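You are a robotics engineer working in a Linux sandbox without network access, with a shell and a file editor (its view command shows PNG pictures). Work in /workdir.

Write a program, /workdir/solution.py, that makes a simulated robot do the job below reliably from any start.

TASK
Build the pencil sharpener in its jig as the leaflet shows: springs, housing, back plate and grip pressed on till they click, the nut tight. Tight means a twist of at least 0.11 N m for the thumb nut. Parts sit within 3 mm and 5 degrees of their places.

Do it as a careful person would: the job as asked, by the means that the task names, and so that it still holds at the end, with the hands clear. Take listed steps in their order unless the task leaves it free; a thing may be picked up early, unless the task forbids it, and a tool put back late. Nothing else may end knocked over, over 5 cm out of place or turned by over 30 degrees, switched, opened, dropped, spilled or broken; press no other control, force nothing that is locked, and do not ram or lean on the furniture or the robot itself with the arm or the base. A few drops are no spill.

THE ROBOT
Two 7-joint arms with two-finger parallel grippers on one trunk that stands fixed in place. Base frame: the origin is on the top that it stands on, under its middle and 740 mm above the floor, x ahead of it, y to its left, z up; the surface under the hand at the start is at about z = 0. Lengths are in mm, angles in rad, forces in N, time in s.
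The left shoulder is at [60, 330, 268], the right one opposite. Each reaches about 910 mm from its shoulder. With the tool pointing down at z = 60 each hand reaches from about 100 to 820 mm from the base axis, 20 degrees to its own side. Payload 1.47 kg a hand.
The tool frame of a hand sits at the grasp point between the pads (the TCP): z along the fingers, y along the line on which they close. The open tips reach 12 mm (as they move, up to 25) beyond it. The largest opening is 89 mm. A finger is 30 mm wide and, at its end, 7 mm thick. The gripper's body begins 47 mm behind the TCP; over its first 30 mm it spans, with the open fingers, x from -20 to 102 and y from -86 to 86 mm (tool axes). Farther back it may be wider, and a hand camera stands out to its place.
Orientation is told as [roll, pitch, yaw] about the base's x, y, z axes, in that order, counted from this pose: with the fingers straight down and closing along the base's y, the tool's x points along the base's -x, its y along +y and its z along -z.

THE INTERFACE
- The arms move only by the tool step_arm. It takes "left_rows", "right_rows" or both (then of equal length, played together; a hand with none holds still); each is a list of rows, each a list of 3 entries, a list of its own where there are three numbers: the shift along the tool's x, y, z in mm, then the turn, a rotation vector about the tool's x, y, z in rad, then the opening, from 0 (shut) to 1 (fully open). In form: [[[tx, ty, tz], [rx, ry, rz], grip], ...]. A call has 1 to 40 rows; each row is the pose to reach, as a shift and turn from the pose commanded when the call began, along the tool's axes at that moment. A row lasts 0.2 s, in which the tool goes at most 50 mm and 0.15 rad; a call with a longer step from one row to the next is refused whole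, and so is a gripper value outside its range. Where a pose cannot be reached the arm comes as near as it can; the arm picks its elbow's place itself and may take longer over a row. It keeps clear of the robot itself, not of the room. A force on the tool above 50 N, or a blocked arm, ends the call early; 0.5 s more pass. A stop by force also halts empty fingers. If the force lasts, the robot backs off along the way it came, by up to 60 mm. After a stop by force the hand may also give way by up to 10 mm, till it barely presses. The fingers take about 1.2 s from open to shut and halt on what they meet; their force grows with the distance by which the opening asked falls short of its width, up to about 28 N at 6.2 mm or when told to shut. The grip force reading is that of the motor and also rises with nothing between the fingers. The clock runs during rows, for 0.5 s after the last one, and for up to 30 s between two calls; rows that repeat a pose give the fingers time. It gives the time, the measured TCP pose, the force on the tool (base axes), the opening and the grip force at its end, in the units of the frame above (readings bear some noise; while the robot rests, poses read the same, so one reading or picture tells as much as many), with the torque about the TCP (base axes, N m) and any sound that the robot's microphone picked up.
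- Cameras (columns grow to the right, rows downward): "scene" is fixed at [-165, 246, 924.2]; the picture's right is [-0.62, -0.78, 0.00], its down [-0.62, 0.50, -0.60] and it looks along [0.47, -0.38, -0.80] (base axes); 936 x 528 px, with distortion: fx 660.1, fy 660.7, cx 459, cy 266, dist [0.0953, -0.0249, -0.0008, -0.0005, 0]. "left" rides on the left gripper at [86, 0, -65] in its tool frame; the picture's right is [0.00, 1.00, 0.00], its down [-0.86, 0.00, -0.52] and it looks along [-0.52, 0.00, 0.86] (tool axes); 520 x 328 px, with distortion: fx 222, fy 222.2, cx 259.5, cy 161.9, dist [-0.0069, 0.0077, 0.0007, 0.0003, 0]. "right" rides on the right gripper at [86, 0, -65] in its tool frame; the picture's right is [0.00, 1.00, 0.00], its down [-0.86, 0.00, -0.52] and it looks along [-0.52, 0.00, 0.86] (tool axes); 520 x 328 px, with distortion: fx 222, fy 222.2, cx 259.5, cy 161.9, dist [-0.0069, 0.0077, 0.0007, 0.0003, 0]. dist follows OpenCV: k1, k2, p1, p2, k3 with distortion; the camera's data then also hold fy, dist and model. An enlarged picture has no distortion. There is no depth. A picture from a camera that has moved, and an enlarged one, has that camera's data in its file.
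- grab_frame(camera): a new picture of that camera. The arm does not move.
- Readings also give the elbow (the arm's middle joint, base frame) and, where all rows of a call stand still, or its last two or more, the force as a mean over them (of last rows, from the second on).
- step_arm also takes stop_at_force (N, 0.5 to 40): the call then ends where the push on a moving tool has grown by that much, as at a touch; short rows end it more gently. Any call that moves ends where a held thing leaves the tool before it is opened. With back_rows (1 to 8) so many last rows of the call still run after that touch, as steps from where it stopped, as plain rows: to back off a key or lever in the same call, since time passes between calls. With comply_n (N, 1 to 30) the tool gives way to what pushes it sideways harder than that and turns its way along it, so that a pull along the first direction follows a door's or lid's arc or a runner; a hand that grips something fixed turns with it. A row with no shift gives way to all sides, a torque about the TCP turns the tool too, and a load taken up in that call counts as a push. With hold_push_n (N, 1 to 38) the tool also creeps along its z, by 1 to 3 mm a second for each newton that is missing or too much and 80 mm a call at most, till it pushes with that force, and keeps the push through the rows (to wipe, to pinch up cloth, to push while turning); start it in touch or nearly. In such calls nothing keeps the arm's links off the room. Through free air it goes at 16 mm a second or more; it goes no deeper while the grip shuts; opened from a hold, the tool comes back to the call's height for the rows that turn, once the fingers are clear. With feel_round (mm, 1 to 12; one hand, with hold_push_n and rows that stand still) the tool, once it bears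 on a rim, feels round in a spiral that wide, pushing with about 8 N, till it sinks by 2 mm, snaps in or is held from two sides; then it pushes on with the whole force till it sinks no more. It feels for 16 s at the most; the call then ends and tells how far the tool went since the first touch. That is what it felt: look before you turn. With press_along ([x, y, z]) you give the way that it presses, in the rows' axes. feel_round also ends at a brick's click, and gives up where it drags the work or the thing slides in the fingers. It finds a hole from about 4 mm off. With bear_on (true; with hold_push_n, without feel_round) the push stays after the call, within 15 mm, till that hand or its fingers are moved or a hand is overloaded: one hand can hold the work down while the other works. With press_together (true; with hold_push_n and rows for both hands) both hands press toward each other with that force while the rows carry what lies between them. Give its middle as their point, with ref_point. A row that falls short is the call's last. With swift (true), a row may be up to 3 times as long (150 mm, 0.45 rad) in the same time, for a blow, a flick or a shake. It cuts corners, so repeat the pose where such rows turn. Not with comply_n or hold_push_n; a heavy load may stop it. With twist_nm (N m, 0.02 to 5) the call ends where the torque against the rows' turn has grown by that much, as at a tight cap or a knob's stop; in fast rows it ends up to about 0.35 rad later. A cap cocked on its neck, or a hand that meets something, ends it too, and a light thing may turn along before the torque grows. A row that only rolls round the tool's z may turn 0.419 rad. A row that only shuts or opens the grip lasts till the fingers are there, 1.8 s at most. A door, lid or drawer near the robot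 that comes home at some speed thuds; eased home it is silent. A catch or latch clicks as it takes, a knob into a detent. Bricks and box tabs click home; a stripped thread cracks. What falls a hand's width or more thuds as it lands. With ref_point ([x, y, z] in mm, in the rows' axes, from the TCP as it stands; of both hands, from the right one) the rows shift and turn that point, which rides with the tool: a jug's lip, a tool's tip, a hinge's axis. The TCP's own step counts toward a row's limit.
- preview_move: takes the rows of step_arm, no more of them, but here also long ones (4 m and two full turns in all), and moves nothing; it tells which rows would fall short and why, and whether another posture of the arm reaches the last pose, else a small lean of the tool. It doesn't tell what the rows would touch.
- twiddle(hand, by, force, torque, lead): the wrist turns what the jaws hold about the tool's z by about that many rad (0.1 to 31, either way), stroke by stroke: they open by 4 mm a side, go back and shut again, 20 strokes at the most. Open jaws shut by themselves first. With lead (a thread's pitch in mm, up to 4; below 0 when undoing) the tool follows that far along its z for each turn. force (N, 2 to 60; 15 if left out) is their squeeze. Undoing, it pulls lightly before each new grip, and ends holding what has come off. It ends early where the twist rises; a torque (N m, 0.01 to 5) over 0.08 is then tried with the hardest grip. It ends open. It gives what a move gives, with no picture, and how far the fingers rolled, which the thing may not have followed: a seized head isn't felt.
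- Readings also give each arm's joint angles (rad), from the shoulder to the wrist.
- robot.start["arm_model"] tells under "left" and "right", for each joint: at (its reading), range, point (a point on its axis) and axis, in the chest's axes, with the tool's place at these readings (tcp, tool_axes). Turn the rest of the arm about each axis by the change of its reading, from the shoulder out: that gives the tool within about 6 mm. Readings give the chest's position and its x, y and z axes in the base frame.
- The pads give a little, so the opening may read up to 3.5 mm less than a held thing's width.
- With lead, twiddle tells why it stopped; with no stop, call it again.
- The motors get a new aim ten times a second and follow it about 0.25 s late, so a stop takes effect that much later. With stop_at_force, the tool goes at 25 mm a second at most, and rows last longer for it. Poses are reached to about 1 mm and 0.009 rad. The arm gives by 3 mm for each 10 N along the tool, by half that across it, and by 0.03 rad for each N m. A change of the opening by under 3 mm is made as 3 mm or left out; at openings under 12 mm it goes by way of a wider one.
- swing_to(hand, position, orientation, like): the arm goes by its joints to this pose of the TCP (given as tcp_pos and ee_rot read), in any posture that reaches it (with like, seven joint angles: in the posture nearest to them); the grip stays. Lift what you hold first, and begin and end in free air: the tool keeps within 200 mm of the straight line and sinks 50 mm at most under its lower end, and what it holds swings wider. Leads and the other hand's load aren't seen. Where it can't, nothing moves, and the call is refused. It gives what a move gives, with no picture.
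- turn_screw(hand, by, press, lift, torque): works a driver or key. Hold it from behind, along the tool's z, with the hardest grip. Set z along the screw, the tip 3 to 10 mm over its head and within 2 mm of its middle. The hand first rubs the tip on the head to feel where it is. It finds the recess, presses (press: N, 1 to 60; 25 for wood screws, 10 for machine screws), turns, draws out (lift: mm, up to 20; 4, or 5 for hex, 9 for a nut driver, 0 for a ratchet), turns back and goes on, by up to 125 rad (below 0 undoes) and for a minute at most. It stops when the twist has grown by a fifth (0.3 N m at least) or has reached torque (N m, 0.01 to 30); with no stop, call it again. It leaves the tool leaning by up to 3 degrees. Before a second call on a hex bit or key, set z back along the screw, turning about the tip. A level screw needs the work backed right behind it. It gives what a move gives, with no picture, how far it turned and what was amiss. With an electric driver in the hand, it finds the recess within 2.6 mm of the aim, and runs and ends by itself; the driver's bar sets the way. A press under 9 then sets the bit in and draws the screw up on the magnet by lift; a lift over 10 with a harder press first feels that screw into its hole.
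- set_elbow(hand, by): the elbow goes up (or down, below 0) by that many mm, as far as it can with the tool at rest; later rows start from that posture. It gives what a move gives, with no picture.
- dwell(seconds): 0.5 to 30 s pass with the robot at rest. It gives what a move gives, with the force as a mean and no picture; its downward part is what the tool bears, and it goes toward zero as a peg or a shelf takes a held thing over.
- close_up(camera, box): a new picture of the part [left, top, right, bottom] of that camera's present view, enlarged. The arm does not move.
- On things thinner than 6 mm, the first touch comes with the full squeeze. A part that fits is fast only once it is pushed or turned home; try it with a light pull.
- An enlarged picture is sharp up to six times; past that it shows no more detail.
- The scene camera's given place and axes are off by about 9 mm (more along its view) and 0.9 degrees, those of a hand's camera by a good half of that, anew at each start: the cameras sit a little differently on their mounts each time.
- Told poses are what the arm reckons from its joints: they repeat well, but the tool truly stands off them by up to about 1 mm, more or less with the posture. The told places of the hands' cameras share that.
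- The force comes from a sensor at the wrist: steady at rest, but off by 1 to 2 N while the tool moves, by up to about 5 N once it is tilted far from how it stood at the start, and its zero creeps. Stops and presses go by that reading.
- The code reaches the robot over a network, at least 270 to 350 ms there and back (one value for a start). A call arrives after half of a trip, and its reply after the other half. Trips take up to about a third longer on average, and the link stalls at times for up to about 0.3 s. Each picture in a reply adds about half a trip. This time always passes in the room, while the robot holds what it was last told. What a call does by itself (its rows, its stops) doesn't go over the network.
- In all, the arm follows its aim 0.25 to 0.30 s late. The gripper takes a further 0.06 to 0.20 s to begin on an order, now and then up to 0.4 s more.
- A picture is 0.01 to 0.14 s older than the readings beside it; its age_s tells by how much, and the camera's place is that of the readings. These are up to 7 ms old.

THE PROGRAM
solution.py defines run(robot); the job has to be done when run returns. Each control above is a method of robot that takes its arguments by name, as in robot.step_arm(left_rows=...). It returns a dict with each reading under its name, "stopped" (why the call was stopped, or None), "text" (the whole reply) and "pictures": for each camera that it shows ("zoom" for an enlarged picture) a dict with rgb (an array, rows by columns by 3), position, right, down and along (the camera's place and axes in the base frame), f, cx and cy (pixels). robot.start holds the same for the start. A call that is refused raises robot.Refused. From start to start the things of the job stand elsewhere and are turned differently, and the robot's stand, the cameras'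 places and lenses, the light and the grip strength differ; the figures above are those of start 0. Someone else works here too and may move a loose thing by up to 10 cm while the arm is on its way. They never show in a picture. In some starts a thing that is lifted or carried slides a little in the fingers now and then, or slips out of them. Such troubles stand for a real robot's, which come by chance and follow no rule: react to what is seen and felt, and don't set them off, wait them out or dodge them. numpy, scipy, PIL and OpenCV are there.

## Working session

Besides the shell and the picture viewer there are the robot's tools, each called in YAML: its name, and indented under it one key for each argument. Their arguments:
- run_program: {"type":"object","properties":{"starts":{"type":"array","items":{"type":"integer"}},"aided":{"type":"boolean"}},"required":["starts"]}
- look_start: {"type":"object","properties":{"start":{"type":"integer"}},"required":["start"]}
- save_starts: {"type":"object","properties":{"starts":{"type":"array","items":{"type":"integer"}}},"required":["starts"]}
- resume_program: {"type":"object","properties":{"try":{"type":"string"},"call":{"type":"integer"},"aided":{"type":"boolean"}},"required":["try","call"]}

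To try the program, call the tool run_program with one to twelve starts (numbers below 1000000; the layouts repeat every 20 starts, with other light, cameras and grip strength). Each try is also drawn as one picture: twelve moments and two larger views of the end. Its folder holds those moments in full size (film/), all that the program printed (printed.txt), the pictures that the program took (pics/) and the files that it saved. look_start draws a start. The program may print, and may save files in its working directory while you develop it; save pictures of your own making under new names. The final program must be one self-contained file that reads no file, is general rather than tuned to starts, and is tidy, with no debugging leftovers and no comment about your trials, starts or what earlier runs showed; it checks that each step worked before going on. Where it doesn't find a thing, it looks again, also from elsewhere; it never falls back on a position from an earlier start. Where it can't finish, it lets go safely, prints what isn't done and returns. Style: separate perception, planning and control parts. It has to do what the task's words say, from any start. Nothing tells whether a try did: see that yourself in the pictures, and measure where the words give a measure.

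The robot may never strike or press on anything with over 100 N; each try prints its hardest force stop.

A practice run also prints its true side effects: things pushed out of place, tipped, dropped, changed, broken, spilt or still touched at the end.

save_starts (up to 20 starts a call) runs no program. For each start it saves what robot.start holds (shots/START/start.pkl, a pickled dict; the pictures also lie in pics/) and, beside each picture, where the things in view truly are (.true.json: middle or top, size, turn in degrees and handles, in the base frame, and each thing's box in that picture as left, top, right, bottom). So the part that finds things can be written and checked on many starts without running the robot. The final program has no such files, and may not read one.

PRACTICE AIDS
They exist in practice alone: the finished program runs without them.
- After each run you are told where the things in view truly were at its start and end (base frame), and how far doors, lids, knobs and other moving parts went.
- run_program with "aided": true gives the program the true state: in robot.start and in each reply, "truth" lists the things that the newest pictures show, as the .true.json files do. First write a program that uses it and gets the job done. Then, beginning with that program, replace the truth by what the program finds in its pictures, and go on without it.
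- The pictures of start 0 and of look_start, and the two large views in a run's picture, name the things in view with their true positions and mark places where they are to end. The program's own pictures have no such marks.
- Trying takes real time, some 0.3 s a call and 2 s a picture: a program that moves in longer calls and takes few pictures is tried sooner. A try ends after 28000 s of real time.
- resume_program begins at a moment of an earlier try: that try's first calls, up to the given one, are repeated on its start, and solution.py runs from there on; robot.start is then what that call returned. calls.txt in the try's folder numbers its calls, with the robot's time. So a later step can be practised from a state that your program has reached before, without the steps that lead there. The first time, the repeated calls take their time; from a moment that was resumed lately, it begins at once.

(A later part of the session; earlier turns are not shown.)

```bash
cd /workdir; ls -R runs/002_start0; cat runs/002_start0/calls.txt; grep -v "'name'" runs/002_start0/printed.txt | cut -c1-900
```

```text
runs/002_start0:
calls.txt
film
film.png
pics
printed.txt
solution.py

runs/002_start0/film:
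00_0s.png
01_0s.png
02_0s.png
03_0s.png
04_0s.png
05_0s.png
06_5s.png
07_5s.png
08_5s.png
09_5s.png
10_5s.png
11_5s.png

runs/002_start0/pics:
000_left.json
000_left.png
000_right.json
000_right.png
000_scene.json
000_scene.png
001_zoom.json
001_zoom.png
002_zoom.json
002_zoom.png
003_zoom.json
003_zoom.png
004_zoom.json
004_zoom.png
005_zoom.json
005_zoom.png
006_right.json
006_right.png
1 0.2 s close_up
2 0.8 s close_up
3 1.4 s close_up
4 2.1 s close_up
5 2.6 s close_up
6 3.2 s grab_frame
7 4.5 s step_arm
8 4.9 s preview_move
dict_keys(['stopped', 'text', 'time_s', 'left_tcp_pos', 'left_ee_rot', 'left_ft_force', 'left_ft_torque', 'left_grip_width', 'left_gripper_force', 'left_joint angles', 'left_elbow', 'right_tcp_pos', 'right_ee_rot', 'right_ft_force', 'right_ft_torque', 'right_grip_width', 'right_gripper_force', 'right_joint angles', 'right_elbow', 'chest position', 'chest axes', 'truth', 'pictures', 'arm_model'])
1.78 times; it has an f, cx and cy of its own
{'position': array([-165. ,  246. ,  924.2]), 'right': array([-0.6247, -0.7809,  0.    ]), 'down': array([-0.6228,  0.4982, -0.6032]), 'along': array([ 0.471 , -0.3768, -0.7976]), 'f': 1173.8, 'cx': 518.8, 'cy': 465.3, 'age_s': 0.078, 'rgb': (526, 936, 3)}
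{'position': array([-165. ,  246. ,  924.2]), 'right': array([-0.6247, -0.7809,  0.    ]), 'down': array([-0.6228,  0.4982, -0.6032]), 'along': array([ 0.471 , -0.3768, -0.7976]), 'f': 3167.3, 'cx': 463.1, 'cy': -43.2, 'age_s': 0.09, 'rgb': (526, 936, 3)}
{'position': array([ 374.5, -444.2,  328.4]), 'right': array([ 3.e-04,  1.e+00, -9.e-04]), 'down': array([8.559e-01, 2.000e-04, 5.171e-01]), 'along': array([ 5.171e-01, -8.000e-04, -8.559e-01]), 'f': 261.4, 'cx': 207.1, 'cy': 131.9, 'age_s': 0.079, 'rgb': (327, 520, 3)}
{'position': array([ 374.5, -444.2,  328.4]), 'right': array([ 3.e-04,  1.e+00, -9.e-04]), 'down': array([8.560e-01, 2.000e-04, 5.171e-01]), 'along': array([ 0.5171, -0.0009, -0.8559]), 'f': 1035.7, 'cx': -302.7, 'cy': 382.8, 'age_s': 0.098, 'rgb': (327, 520, 3)}
{'position': array([ 374.5, -444.2,  328.4]), 'right': array([ 3.e-04,  1.e+00, -9.e-04]), 'down': array([8.560e-01, 2.000e-04, 5.171e-01]), 'along': array([ 0.5171, -0.0009, -0.856 ]), 'f': 221.5, 'cx': 259.7, 'cy': 161.8, 'age_s': 0.096, 'rgb': (327, 520, 3)}
dict_keys(['stopped', 'text', 'taken', 'truth', 'pictures']) taken
dict_keys(['stopped', 'text', 'time_s', 'left_tcp_pos', 'left_ee_rot', 'left_ft_force', 'left_ft_torque', 'left_grip_width', 'left_gripper_force', 'left_joint angles', 'left_elbow', 'right_tcp_pos', 'right_ee_rot', 'right_ft_force', 'right_ft_torque', 'right_grip_width', 'right_gripper_force', 'right_joint angles', 'right_elbow', "right joints allow a turn about the tool's z of", 'chest position', 'chest axes', 'truth', 'pictures']) time_s: 4.5
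left_tcp_pos: [462.0, 32.8, 267.4]
left_ee_rot: [0.0, 0.0, 0.0]
left_ft_force: [0.1, 0.0, 0.0]
left_ft_torque: [0.0, 0.02, 0.0]
left_grip_width: 88.8
left_gripper_force: 0.0
left_joint angles: [0.403, 0.08, 0.244, 1.834, -0.021, 1.229, -2.491]
left_elbow: [123.1, 288.9, 556.1]
right_tcp_pos: [461.6, -444.4, 284.3]
right_ee_rot: [-0.002, -0.002, -0.002]
right_ft_force: [-0.1, 0.2, 0.0]
right_ft_torque: [-0.02, -0.01, -0.01]
right_grip_width: 88.8
right_gripper_force: 0.1
right_joint angles: [-1.286, -0.347, 0.881, 2.089, 0.276, 1.286, 2.63]
right_elbow: [80.0, -253.0, 555.2]
right joints allow a turn about the tool's z of: [1.047, -5.934]
chest position: [-0.0, -0.0, 268.0]
chest axes: [[1.0, 0.0, 0.0], [0.0, 1.0, 0.0], [0.0, 0.0, 1.0]] dict_keys([])
['Refused', 'start']
```

View /workdir/runs/002_start0/pics/001_zoom.png

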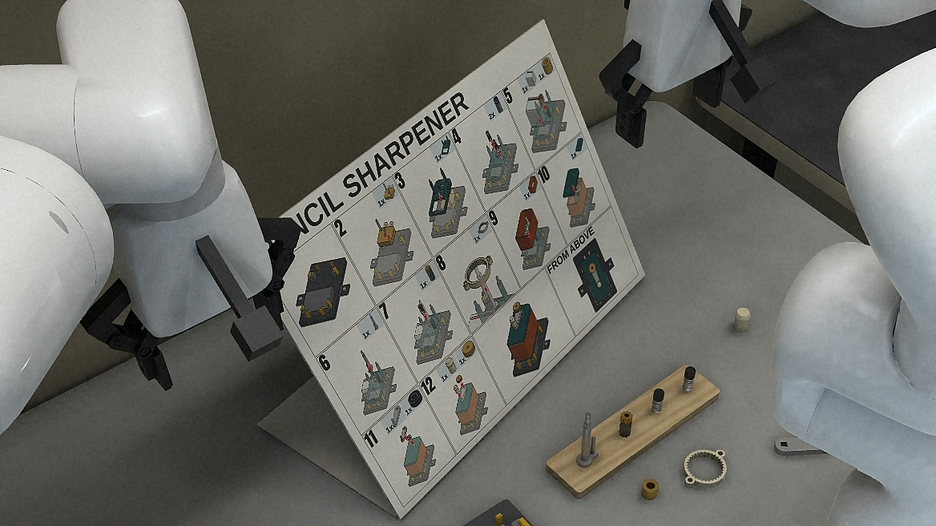

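View /workdir/runs/002_start0/pics/002_zoom.png

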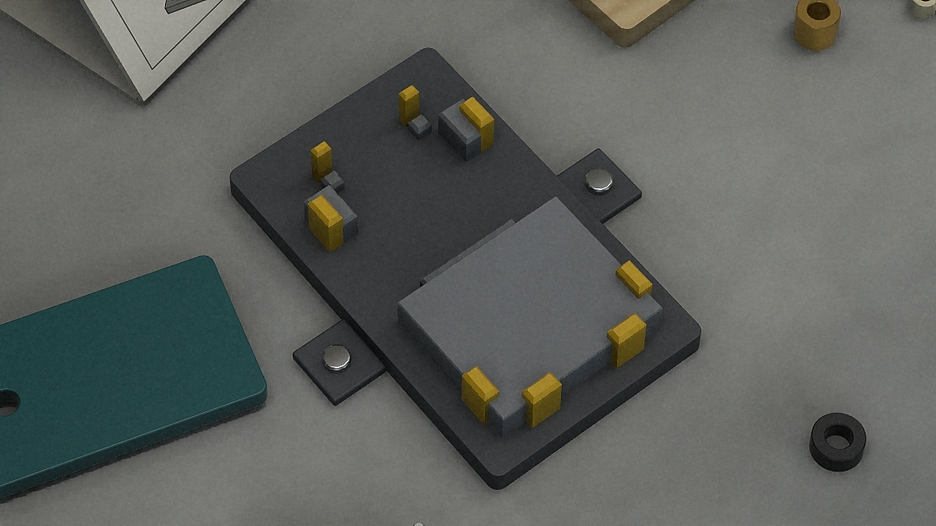

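View /workdir/runs/002_start0/pics/004_zoom.png

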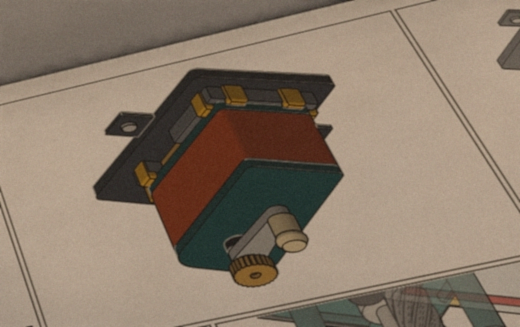

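View /workdir/runs/002_start0/film.png

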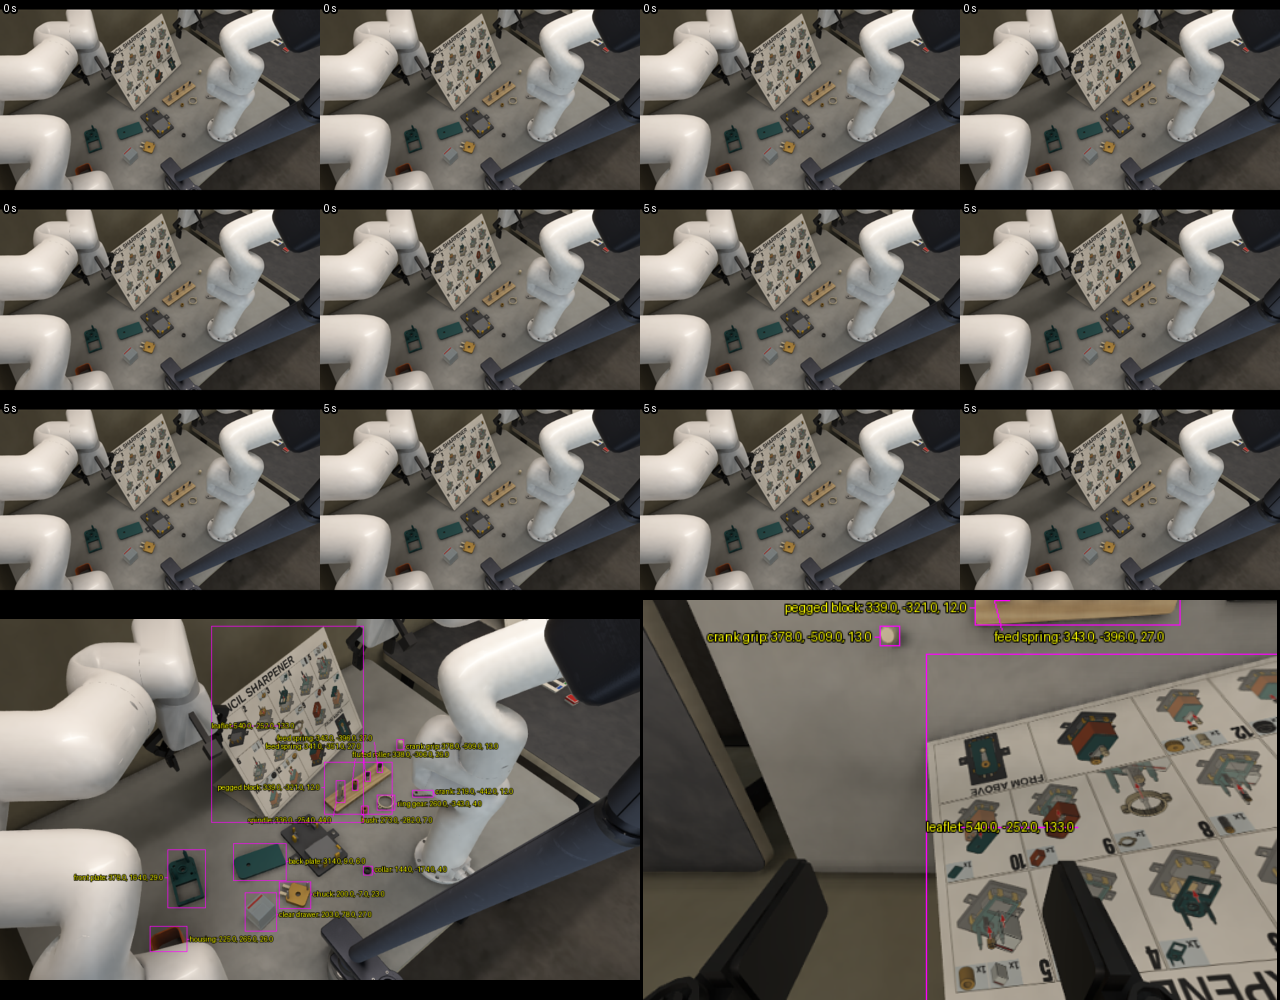

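```bash
cd /workdir; cat > solution.py <<'EOF'
import numpy as np, cv2, time
def run(robot):
    r=robot.step_arm(left_rows=[[[5*i,25*i,-5*i],[0,0,0],1.0] for i in range(1,15)]); print(r['text'])
    r=robot.grab_frame(camera='scene')
    H=cv2.getPerspectiveTransform(np.float32([[0,0],[5,0],[5,3],[0,3]]),np.float32([[340,72],[617,42],[617,188],[375,250]]))
    for j in range(3):
        for i in range(5):
            c=cv2.perspectiveTransform(np.float32([[[i+.5,j+.5]]]),H)[0,0]
            robot.close_up(camera='scene',box=[int(c[0]-70),int(c[1]-40),int(c[0]+70),int(c[1]+40)])
EOF
```

```text
(no output)
```

run_program:
  starts: [8]

```text
start 8: the program ran to its end; ended at 11 s after 17 calls; force stops 0; side effects: none; picture: runs/003_start8/film.png
truly, at the start (base frame, mm): chuck middle [169.0, -10.0, 23.0], turned -91.0 degrees; front plate middle [211.0, 184.0, 29.0], turned -73.0 degrees; bush middle [147.0, -149.0, 7.0], turned -54.0 degrees; spindle middle [312.0, -240.0, 44.0], turned -79.0 degrees; fluted roller middle [321.0, -291.0, 26.0], turned -79.0 degrees; ring gear middle [137.0, -243.0, 4.0], turned -51.0 degrees; clear drawer middle [173.0, 70.0, 27.0], turned -118.0 degrees; collar middle [253.0, -303.0, 4.0], turned -107.0 degrees; feed spring middle [330.0, -335.0, 27.0], turned -79.0 degrees; feed spring middle [338.0, -379.0, 27.0], turned -79.0 degrees; housing middle [278.0, 280.0, 26.0], turned -88.0 degrees; back plate middle [310.0, 41.0, 6.0], turned -3.0 degrees; crank grip middle [327.0, -499.0, 13.0], turned -56.0 degrees; leaflet middle [524.0, -123.0, 133.0], turned -84.0 degrees; pegged block middle [324.0, -305.0, 12.0], turned -79.0 degrees
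truly, at the end (base frame, mm): chuck middle [169.0, -10.0, 23.0], turned -91.0 degrees; front plate middle [211.0, 184.0, 29.0], turned -73.0 degrees; bush middle [147.0, -149.0, 7.0], turned -54.0 degrees; spindle middle [312.0, -240.0, 44.0], turned -79.0 degrees; fluted roller middle [321.0, -291.0, 26.0], turned -79.0 degrees; ring gear middle [137.0, -243.0, 4.0], turned -51.0 degrees; clear drawer middle [173.0, 70.0, 27.0], turned -118.0 degrees; collar middle [253.0, -303.0, 4.0], turned -107.0 degrees; feed spring middle [330.0, -335.0, 27.0], turned -79.0 degrees; feed spring middle [338.0, -379.0, 27.0], turned -79.0 degrees; housing middle [278.0, 280.0, 26.0], turned -88.0 degrees; back plate middle [310.0, 41.0, 6.0], turned -3.0 degrees; crank grip middle [327.0, -499.0, 13.0], turned -56.0 degrees; pegged block middle [324.0, -305.0, 12.0], turned -79.0 degrees; leaflet middle [524.0, -123.0, 133.0], turned -84.0 degrees
time_s: 3.5
left_tcp_pos: [392.1, 349.4, 405.9]
left_ee_rot: [-0.003, -0.002, 0.0]
left_ft_force: [0.2, 0.1, 0.2]
left_ft_torque: [-0.01, 0.03, 0.0]
left_grip_width: 88.8
left_gripper_force: 0.0
left_joint angles: [0.33, -0.476, -0.272, 1.958, -0.122, 1.641, -3.065]
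left_elbow: [-20.0, 371.8, 552.0]
right_tcp_pos: [411.2, -454.4, 352.5]
right_ee_rot: [0.0, 0.0, 0.0]
right_ft_force: [0.1, 0.0, 0.0]
right_ft_torque: [0.0, 0.02, 0.0]
right_grip_width: 88.8
right_gripper_force: 0.0
right_joint angles: [-1.084, -0.442, 0.578, 2.03, 0.237, 1.492, 2.571]
right_elbow: [45.2, -241.2, 552.1]
left joints allow a turn about the tool's z of: [0.0, -6.283]
chest position: [0.2, -0.0, 268.0]
chest axes: [[1.0, 0.0, 0.0], [0.0, 1.0, 0.0], [0.0, 0.0, 1.0]]
```

```bash
cd /workdir; ls runs/003_start8/pics | head -50; python3 -c "
import cv2,numpy as np,glob
f=sorted(glob.glob('runs/003_start8/pics/*zoom.png'))
ims=[cv2.imread(x)[:,200:740] for x in f]
cv2.imwrite('pics/l1.png',np.vstack([np.hstack(ims[0:3]),np.hstack(ims[3:6])]))
cv2.imwrite('pics/l2.png',np.vstack([np.hstack(ims[6:9]),np.hstack(ims[9:12])]))
cv2.imwrite('pics/l3.png',np.hstack(ims[12:15]))
"
```

```text
000_left.json
000_left.png
000_right.json
000_right.png
000_scene.json
000_scene.png
002_scene.json
002_scene.png
003_zoom.json
003_zoom.png
004_zoom.json
004_zoom.png
005_zoom.json
005_zoom.png
006_zoom.json
006_zoom.png
007_zoom.json
007_zoom.png
008_zoom.json
008_zoom.png
009_zoom.json
009_zoom.png
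010_zoom.json
010_zoom.png
011_zoom.json
011_zoom.png
012_zoom.json
012_zoom.png
013_zoom.json
013_zoom.png
015_zoom.json
015_zoom.png
016_zoom.json
016_zoom.png
017_zoom.json
017_zoom.png
018_zoom.json
018_zoom.png
```

View /workdir/pics/l1.png

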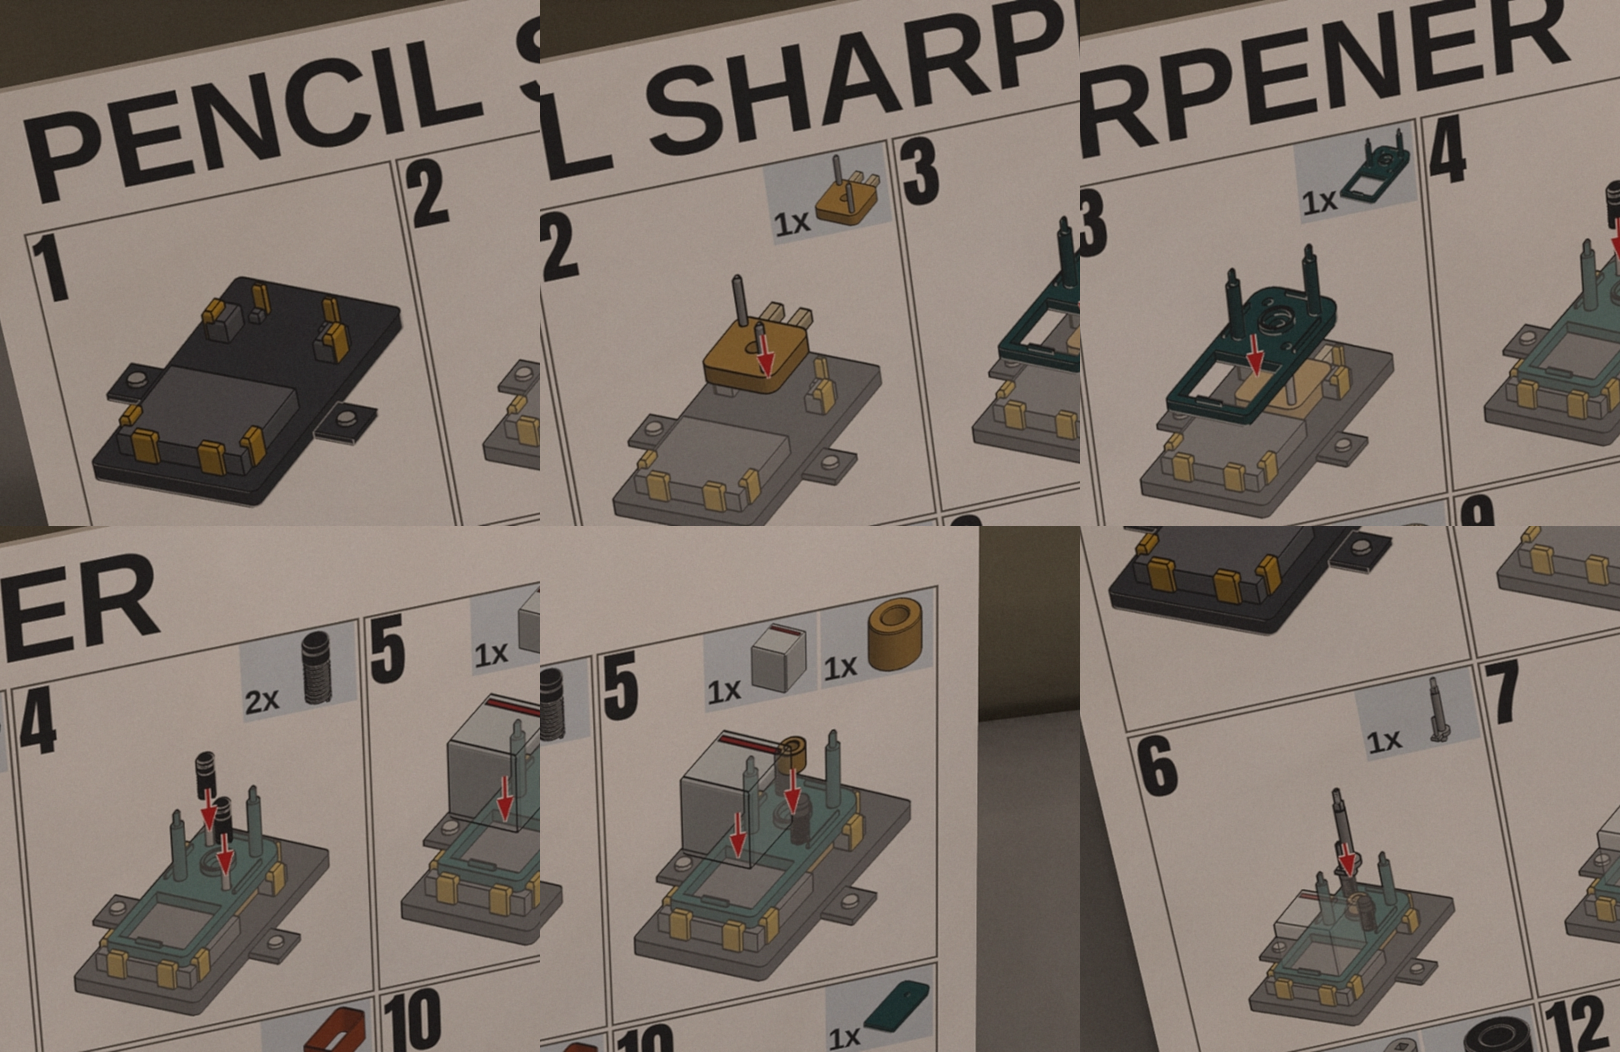

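View /workdir/pics/l2.png

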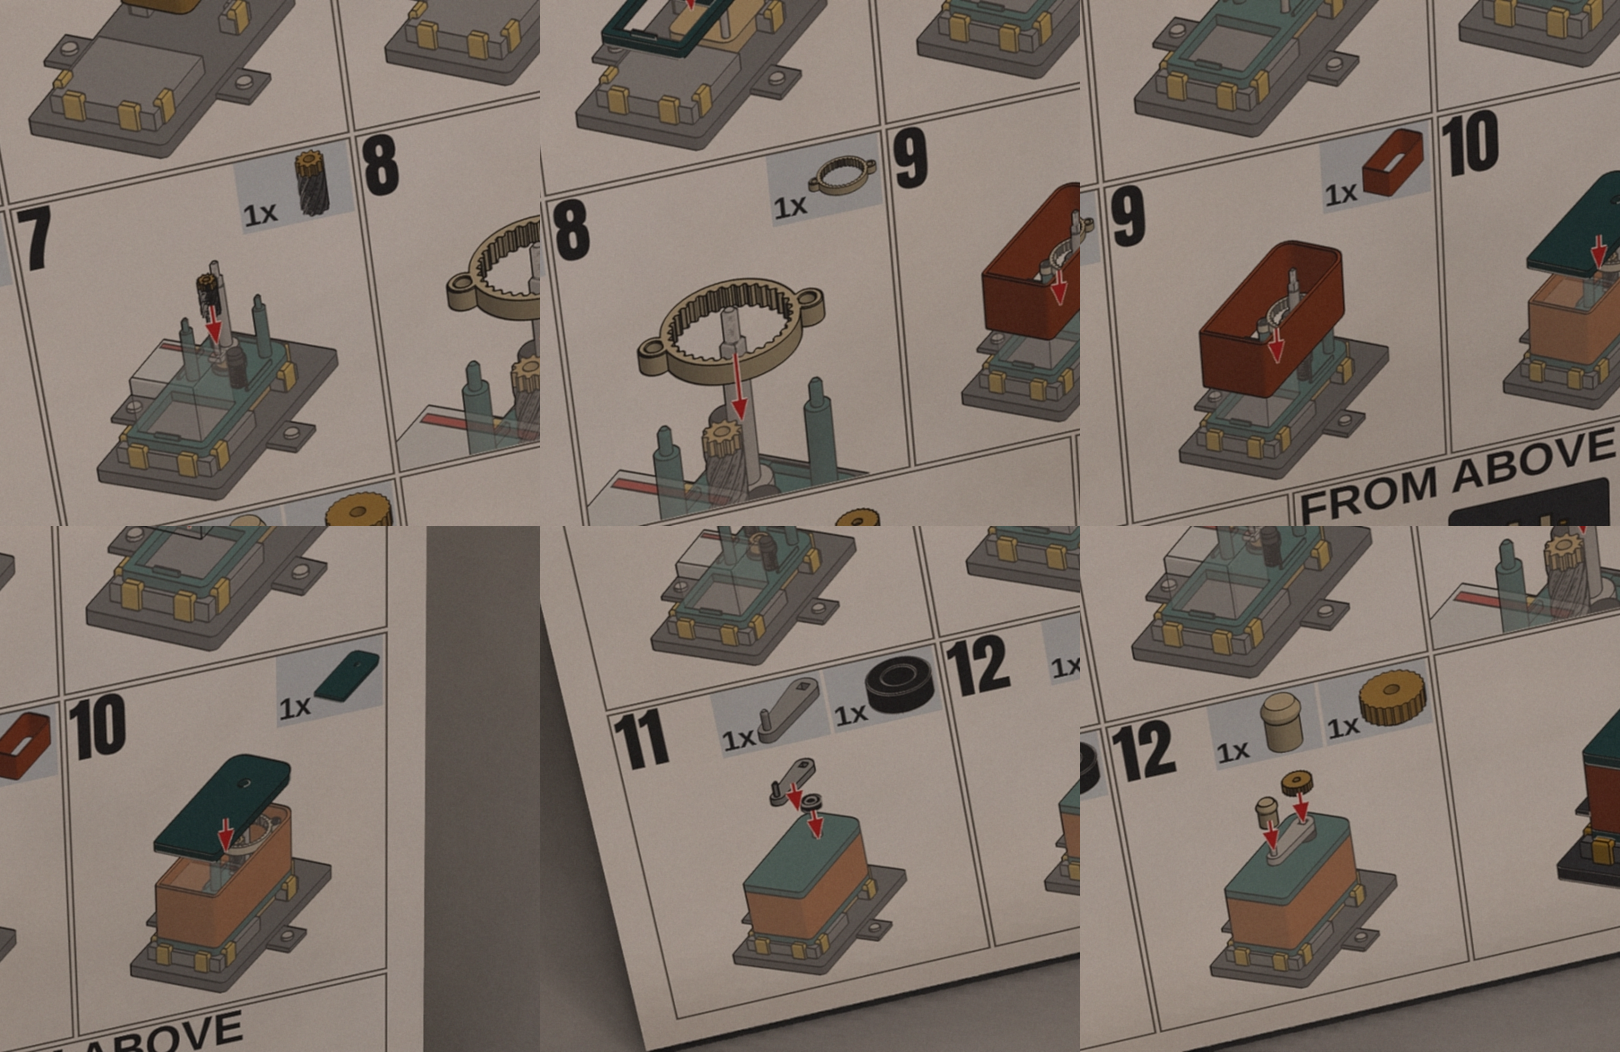

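View /workdir/pics/l3.png

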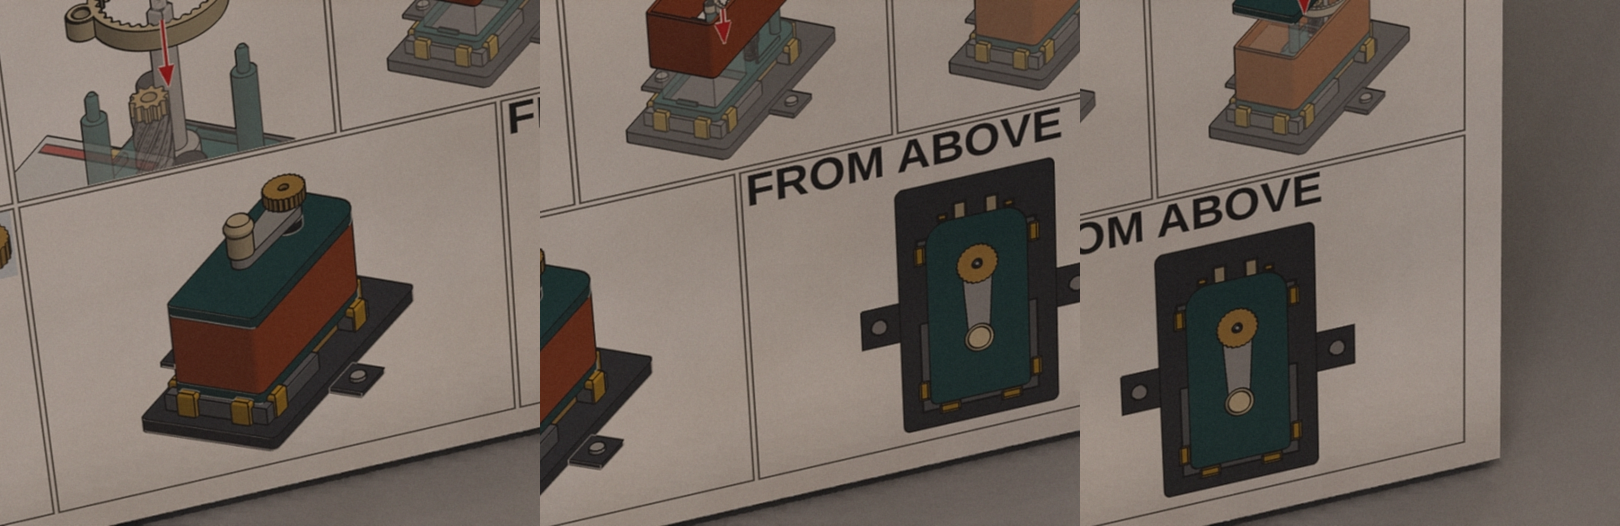

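```bash
mkdir -p /workdir/dev; cd /workdir
cat > dev/x0.py <<'EOF'
import numpy as np, cv2, time, pickle, os
from scipy.spatial.transform import Rotation as Rot
R0=np.diag([-1.,1,-1])
def T(R=np.eye(3),p=(0,0,0)):
    M=np.eye(4);M[:3,:3]=R;M[:3,3]=p;return M
def down(p,yaw=0,pitch=0): return T(Rot.from_euler('xyz',[0,pitch,yaw]).as_matrix()@R0,p)
def inv(M): return np.linalg.inv(M)
class X:
    def __init__(s,robot):
        s.r=robot; s.last=robot.start; s.log=[]
    def pose(s,h): return T(Rot.from_euler('xyz',s.last[h+'_ee_rot']).as_matrix()@R0,s.last[h+'_tcp_pos'])
    def move(s,h,G,grip=1.0,step=40,dyaw=None,**k):
        P=s.pose(h); D=inv(P)@G
        rv=Rot.from_matrix(D[:3,:3]).as_rotvec()
        n=int(max(1,np.ceil(np.linalg.norm(D[:3,3])/step),np.ceil(np.linalg.norm(rv)/0.13)))
        rows=[[(D[:3,3]*i/n).tolist(),(rv*i/n).tolist(),grip] for i in range(1,n+1)]
        t=time.time()
        s.last=s.r.step_arm(**{h+'_rows':rows},**k)
        E=inv(G)@s.pose(h)
        print(h,'move',n,'rows real %.1f'%(time.time()-t),'t',s.last['time_s'],'err',E[:3,3].round(1),Rot.from_matrix(E[:3,:3]).as_rotvec().round(3),s.last['stopped'],s.last[h+'_joint angles'])
        return s.last
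    def shot(s,h,p,rad,name):
        P=s.pose(h); c=P@np.array([86,0,-65,1.]); R=P[:3,:3]@np.array([[0,-.856,-.517],[1,0,0],[0,-.517,.856]])
        q=R.T@(np.array(p)-c[:3]); u=259.5+222*q[0]/q[2]; v=161.9+222*q[1]/q[2]; w=max(222*rad/q[2],27)
        t=time.time()
        r=s.r.close_up(camera=h,box=[max(0,u-w*1.585),max(0,v-w),min(520,u+w*1.585),min(328,v+w)])
        pic=r['pictures']['zoom']; pic['tool']=P; pic['name']=name; pic['hand']=h
        s.log.append(pic); print('shot',name,r['text'],'real %.1f'%(time.time()-t))
    def look(s,h,p,yaw,height,rad,name,pitch=0):
        G=down([0,0,0],yaw,pitch); R=G[:3,:3]; a=R@np.array([-.517,0,.856]); c=R@np.array([86,0,-65])
        d=(height-c[2]*-1-p[2])/-a[2]
        G[:3,3]=np.array(p)-a*d-c
        s.move(h,G); s.shot(h,p,rad,name)
    def dump(s,n): pickle.dump(s.log,open(n,'wb'))
EOF
cat dev/x0.py > solution.py; cat >> solution.py <<'EOF'
def run(robot):
    print(os.getcwd(), os.listdir('.'), os.path.exists('/workdir/dev'), os.cpu_count())
    x=X(robot)
    tr={t['name']:t for t in robot.start['truth']}
    x.move('left',down([380,150,270]))
    for n,rad in [('front plate',60),('back plate',55),('chuck',42),('clear drawer',42)]:
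        p=tr[n]['centre']
        for yaw in [0,-.8,-1.6,-2.4]:
            x.look('left',p,yaw,105,rad,n)
    for yaw in [-2.4,-1.6,-.8,0]:
        x.look('left',[258,-130,15],yaw,130,75,'jig')
    x.dump('a.pkl')
EOF
```

```text
(no output)
```

run_program:
  starts: [0]
  aided: true

```text
start 0: the program ran to its end; ended at 57 s after 41 calls; force stops 0; side effects: none; picture: runs/004_start0/film.png
truly, at the start (base frame, mm): chuck middle [200.0, -7.0, 23.0], turned -58.0 degrees; front plate middle [379.0, 164.0, 29.0], turned -106.0 degrees; bush middle [273.0, -282.0, 7.0], turned -95.0 degrees; spindle middle [336.0, -254.0, 44.0], turned -87.0 degrees; fluted roller middle [338.0, -306.0, 26.0], turned -87.0 degrees; ring gear middle [260.0, -343.0, 4.0], turned -83.0 degrees; clear drawer middle [203.0, 78.0, 27.0], turned -80.0 degrees; collar middle [144.0, -174.0, 4.0], turned -107.0 degrees; crank middle [219.0, -442.0, 12.0], turned -128.0 degrees; feed spring middle [341.0, -351.0, 27.0], turned -87.0 degrees; feed spring middle [343.0, -396.0, 27.0], turned -87.0 degrees; housing middle [225.0, 265.0, 26.0], turned -102.0 degrees; back plate middle [314.0, 9.0, 6.0], turned -16.0 degrees; crank grip middle [378.0, -509.0, 13.0], turned -99.0 degrees; leaflet middle [540.0, -252.0, 133.0], turned -76.0 degrees; pegged block middle [339.0, -321.0, 12.0], turned -87.0 degrees
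truly, at the end (base frame, mm): chuck middle [200.0, -7.0, 23.0], turned -58.0 degrees; front plate middle [444.0, 124.0, 29.0], turned -107.0 degrees; bush middle [273.0, -282.0, 7.0], turned -95.0 degrees; fluted roller middle [338.0, -306.0, 26.0], turned -87.0 degrees; ring gear middle [260.0, -343.0, 4.0], turned -83.0 degrees; clear drawer middle [203.0, 78.0, 27.0], turned -80.0 degrees; collar middle [144.0, -174.0, 4.0], turned -107.0 degrees; crank middle [219.0, -442.0, 12.0], turned -128.0 degrees; feed spring middle [341.0, -351.0, 27.0], turned -87.0 degrees; feed spring middle [343.0, -396.0, 27.0], turned -87.0 degrees; housing middle [225.0, 265.0, 26.0], turned -102.0 degrees; back plate middle [314.0, 9.0, 6.0], turned -16.0 degrees; crank grip middle [378.0, -509.0, 13.0], turned -99.0 degrees; pegged block middle [339.0, -321.0, 12.0], turned -87.0 degrees; leaflet middle [540.0, -252.0, 133.0], turned -76.0 degrees
1]
shot back plate 2.56 times; it has an f, cx and cy of its own real 0.6
left move 14 rows real 1.7 t 25.9 err [-0.5  0.1  0. ] [-0.005 -0.006 -0.004] None [2.787, -1.518, -1.323, 2.463, -1.346, 1.691, -1.011]
shot chuck 3.00 times; it has an f, cx and cy of its own real 1.0
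left move 7 rows real 1.1 t 28.9 err [-0.2 -0.1 -0.3] [0.004 0.    0.001] None [2.789, -1.587, -1.307, 2.47, -1.372, 1.742, -1.812]
shot chuck 3.02 times; it has an f, cx and cy of its own real 0.6
left move 7 rows real 1.3 t 31.7 err [0.1 0.  0. ] [0.005 0.002 0.008] None [2.803, -1.646, -1.293, 2.463, -1.395, 1.801, -2.615]
shot chuck 3.02 times; it has an f, cx and cy of its own real 0.9
left move 7 rows real 0.9 t 34.1 err [-0.1 -1.6  0.1] [ 0.002  0.002 -0.322] None [2.873, -1.859, -1.23, 2.457, -1.492, 2.007, -3.063]
shot chuck 3.02 times; it has an f, cx and cy of its own real 0.6
left move 16 rows real 2.3 t 38.8 err [ 0.1 -0.3  0.1] [ 0.002 -0.002 -0.007] None [2.443, -1.587, -1.251, 2.707, -1.288, 1.717, -1.108]
shot clear drawer 2.93 times; it has an f, cx and cy of its own real 1.1
left move 7 rows real 1.4 t 41.8 err [-0.4  0.4  0.6] [-0.     0.002  0.004] None [2.47, -1.67, -1.248, 2.702, -1.318, 1.796, -1.904]
shot clear drawer 2.92 times; it has an f, cx and cy of its own real 0.6
left move 7 rows real 1.0 t 44.7 err [ 0.  -0.  -0.2] [0.002 0.002 0.004] None [2.475, -1.681, -1.244, 2.698, -1.318, 1.81, -2.7]
shot clear drawer 2.94 times; it has an f, cx and cy of its own real 1.1
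left move 7 rows real 1.1 t 47.1 err [-1.7 -0.9 -0.7] [-0.001  0.007 -0.365] None [2.625, -2.019, -1.18, 2.684, -1.435, 2.149, -3.06]
shot clear drawer 2.94 times; it has an f, cx and cy of its own real 0.6
left move 6 rows real 0.7 t 48.8 err [  69.5 -181.8   21.4] [-0.     0.009 -0.349] None [2.683, -2.019, -1.166, 2.646, -1.447, 2.162, -3.063]
shot jig 2.54 times; it has an f, cx and cy of its own real 0.6
left move 5 rows real 1.1 t 51.5 err [-0.5 -0.   0.3] [ 0.002  0.003 -0.005] None [3.063, -1.44, -1.361, 2.028, -1.358, 1.702, -2.761]
shot jig 2.06 times; it has an f, cx and cy of its own real 1.0
left move 7 rows real 1.1 t 54.3 err [0.1 0.2 0.3] [-0.004 -0.002  0.003] None [3.067, -1.288, -1.435, 2.042, -1.262, 1.562, -1.96]
shot jig 2.06 times; it has an f, cx and cy of its own real 0.6
left move 7 rows real 1.2 t 56.6 err [-5.1  9.7 -0.7] [ 0.003 -0.003  0.443] None [3.061, -0.923, -1.613, 2.053, -0.997, 1.253, -1.719]
shot jig 2.06 times; it has an f, cx and cy of its own real 1.2
```

```bash
cd /workdir; ls runs/004*; cat runs/004*/printed.txt
```

```text
a.pkl
calls.txt
film
film.png
pics
printed.txt
solution.py
/workdir/runs/004_start0 ['.link', 'solution.py', 'printed.txt', 'pics'] True 2
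left move 4 rows real 0.8 t 1.7 err [0.6 0.4 0.7] [ 0.002 -0.002  0.   ] None [0.347, -0.379, 0.143, 2.293, 0.058, 1.223, -2.681]
left move 5 rows real 1.3 t 3.6 err [-0.2  0.3 -0.7] [0.    0.002 0.   ] None [0.346, -0.161, 0.134, 2.604, 0.033, 0.698, -2.69]
shot front plate 2.03 times; it has an f, cx and cy of its own real 0.9
left move 7 rows real 1.6 t 6.6 err [ 0.2 -0.3  0.6] [-0.002 -0.     0.001] None [1.658, -0.396, -1.196, 2.581, -0.534, 0.787, -3.058]
shot front plate 2.02 times; it has an f, cx and cy of its own real 1.2
left move 7 rows real 0.9 t 8.4 err [ 1.3  1.  -0.5] [-0.008  0.006 -0.729] stopped in row 3 (left hand): the arm was blocked (forearm on something outside); the commanded pose is now the measured one [1.714, -0.459, -1.248, 2.571, -0.618, 0.829, -3.065]
shot front plate 2.03 times; it has an f, cx and cy of its own real 0.6
left move 12 rows real 1.0 t 10.9 err [-2.9  7.5  0.7] [-0.006  0.027 -1.522] stopped in row 2 (left hand): the arm was blocked (forearm on something outside); the commanded pose is now the measured one [1.773, -0.431, -1.276, 2.552, -0.611, 0.829, -3.051]
shot front plate 1.98 times; it has an f, cx and cy of its own real 0.5
left move 7 rows real 1.0 t 13.8 err [-0.2 -0.4 -0.1] [-0.003 -0.002  0.002] None [2.089, -0.063, -1.162, 2.459, -0.094, 0.71, -2.143]
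shot back plate 2.56 times; it has an f, cx and cy of its own real 0.9
left move 7 rows real 0.9 t 16.6 err [ 0.7 -0.5  0.8] [ 0.002 -0.002 -0.001] None [2.15, -0.136, -1.25, 2.482, -0.195, 0.712, -2.889]
shot back plate 2.56 times; it has an f, cx and cy of its own real 0.6
left move 7 rows real 1.1 t 19.6 err [0.3 1.1 0. ] [ 0.002 -0.002 -0.001] None [2.487, -1.051, -1.459, 2.37, -1.121, 1.274, -3.061]
shot back plate 2.57 times; it has an f, cx and cy of its own real 0.9
left move 7 rows real 0.9 t 21.6 err [-3.2 -7.5 -0.2] [ 0.    -0.005 -0.658] None [2.655, -1.792, -1.251, 2.334, -1.513, 1.95, -3.061]
shot back plate 2.56 times; it has an f, cx and cy of its own real 0.6
left move 14 rows real 1.7 t 25.9 err [-0.5  0.1  0. ] [-0.005 -0.006 -0.004] None [2.787, -1.518, -1.323, 2.463, -1.346, 1.691, -1.011]
shot chuck 3.00 times; it has an f, cx and cy of its own real 1.0
left move 7 rows real 1.1 t 28.9 err [-0.2 -0.1 -0.3] [0.004 0.    0.001] None [2.789, -1.587, -1.307, 2.47, -1.372, 1.742, -1.812]
shot chuck 3.02 times; it has an f, cx and cy of its own real 0.6
left move 7 rows real 1.3 t 31.7 err [0.1 0.  0. ] [0.005 0.002 0.008] None [2.803, -1.646, -1.293, 2.463, -1.395, 1.801, -2.615]
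shot chuck 3.02 times; it has an f, cx and cy of its own real 0.9
left move 7 rows real 0.9 t 34.1 err [-0.1 -1.6  0.1] [ 0.002  0.002 -0.322] None [2.873, -1.859, -1.23, 2.457, -1.492, 2.007, -3.063]
shot chuck 3.02 times; it has an f, cx and cy of its own real 0.6
left move 16 rows real 2.3 t 38.8 err [ 0.1 -0.3  0.1] [ 0.002 -0.002 -0.007] None [2.443, -1.587, -1.251, 2.707, -1.288, 1.717, -1.108]
shot clear drawer 2.93 times; it has an f, cx and cy of its own real 1.1
left move 7 rows real 1.4 t 41.8 err [-0.4  0.4  0.6] [-0.     0.002  0.004] None [2.47, -1.67, -1.248, 2.702, -1.318, 1.796, -1.904]
shot clear drawer 2.92 times; it has an f, cx and cy of its own real 0.6
left move 7 rows real 1.0 t 44.7 err [ 0.  -0.  -0.2] [0.002 0.002 0.004] None [2.475, -1.681, -1.244, 2.698, -1.318, 1.81, -2.7]
shot clear drawer 2.94 times; it has an f, cx and cy of its own real 1.1
left move 7 rows real 1.1 t 47.1 err [-1.7 -0.9 -0.7] [-0.001  0.007 -0.365] None [2.625, -2.019, -1.18, 2.684, -1.435, 2.149, -3.06]
shot clear drawer 2.94 times; it has an f, cx and cy of its own real 0.6
left move 6 rows real 0.7 t 48.8 err [  69.5 -181.8   21.4] [-0.     0.009 -0.349] None [2.683, -2.019, -1.166, 2.646, -1.447, 2.162, -3.063]
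shot jig 2.54 times; it has an f, cx and cy of its own real 0.6
left move 5 rows real 1.1 t 51.5 err [-0.5 -0.   0.3] [ 0.002  0.003 -0.005] None [3.063, -1.44, -1.361, 2.028, -1.358, 1.702, -2.761]
shot jig 2.06 times; it has an f, cx and cy of its own real 1.0
left move 7 rows real 1.1 t 54.3 err [0.1 0.2 0.3] [-0.004 -0.002  0.003] None [3.067, -1.288, -1.435, 2.042, -1.262, 1.562, -1.96]
shot jig 2.06 times; it has an f, cx and cy of its own real 0.6
left move 7 rows real 1.2 t 56.6 err [-5.1  9.7 -0.7] [ 0.003 -0.003  0.443] None [3.061, -0.923, -1.613, 2.053, -0.997, 1.253, -1.719]
shot jig 2.06 times; it has an f, cx and cy of its own real 1.2
```

View /workdir/runs/004_start0/film.png

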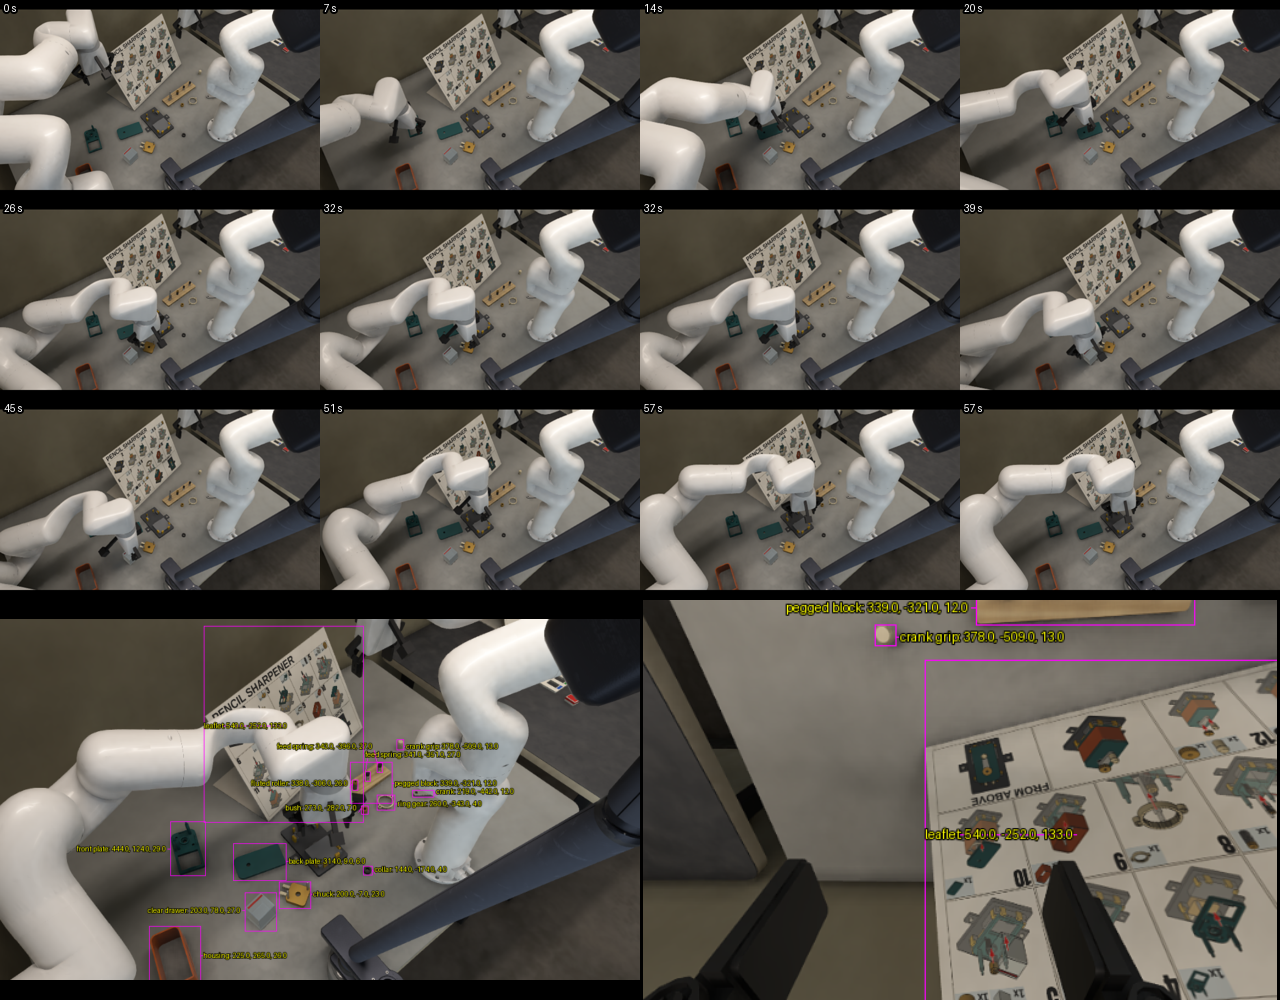

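```bash
cd /workdir; cat > dev/mont.py <<'EOF'
import sys,cv2,numpy as np,glob
def mont(ims,out,cols=3,scale=1.0,gain=1.0,labels=None):
    h=max(i.shape[0] for i in ims); w=max(i.shape[1] for i in ims)
    L=[]
    for k,i in enumerate(ims):
        c=np.zeros((h,w,3),np.uint8); c[:i.shape[0],:i.shape[1]]=np.clip(i*gain,0,255)
        if scale!=1: c=cv2.resize(c,None,fx=scale,fy=scale,interpolation=cv2.INTER_AREA if scale<1 else cv2.INTER_CUBIC)
        cv2.putText(c,str(labels[k]) if labels else str(k),(3,14),0,.45,(0,255,255),1)
        L.append(c)
    while len(L)%cols: L.append(np.zeros_like(L[0]))
    cv2.imwrite(out,np.vstack([np.hstack(L[i:i+cols]) for i in range(0,len(L),cols)]))
if __name__=='__main__':
    out=sys.argv[1]; cols=int(sys.argv[2]); sc=float(sys.argv[3]); f=sys.argv[4:]
    mont([cv2.imread(x) for x in f],out,cols,sc,labels=[x.split('/')[-1][:-4] for x in f])
EOF
python3 dev/mont.py pics/m.png 4 0.9 runs/004_start0/pics/*zoom.png
```

```text
(no output)
```

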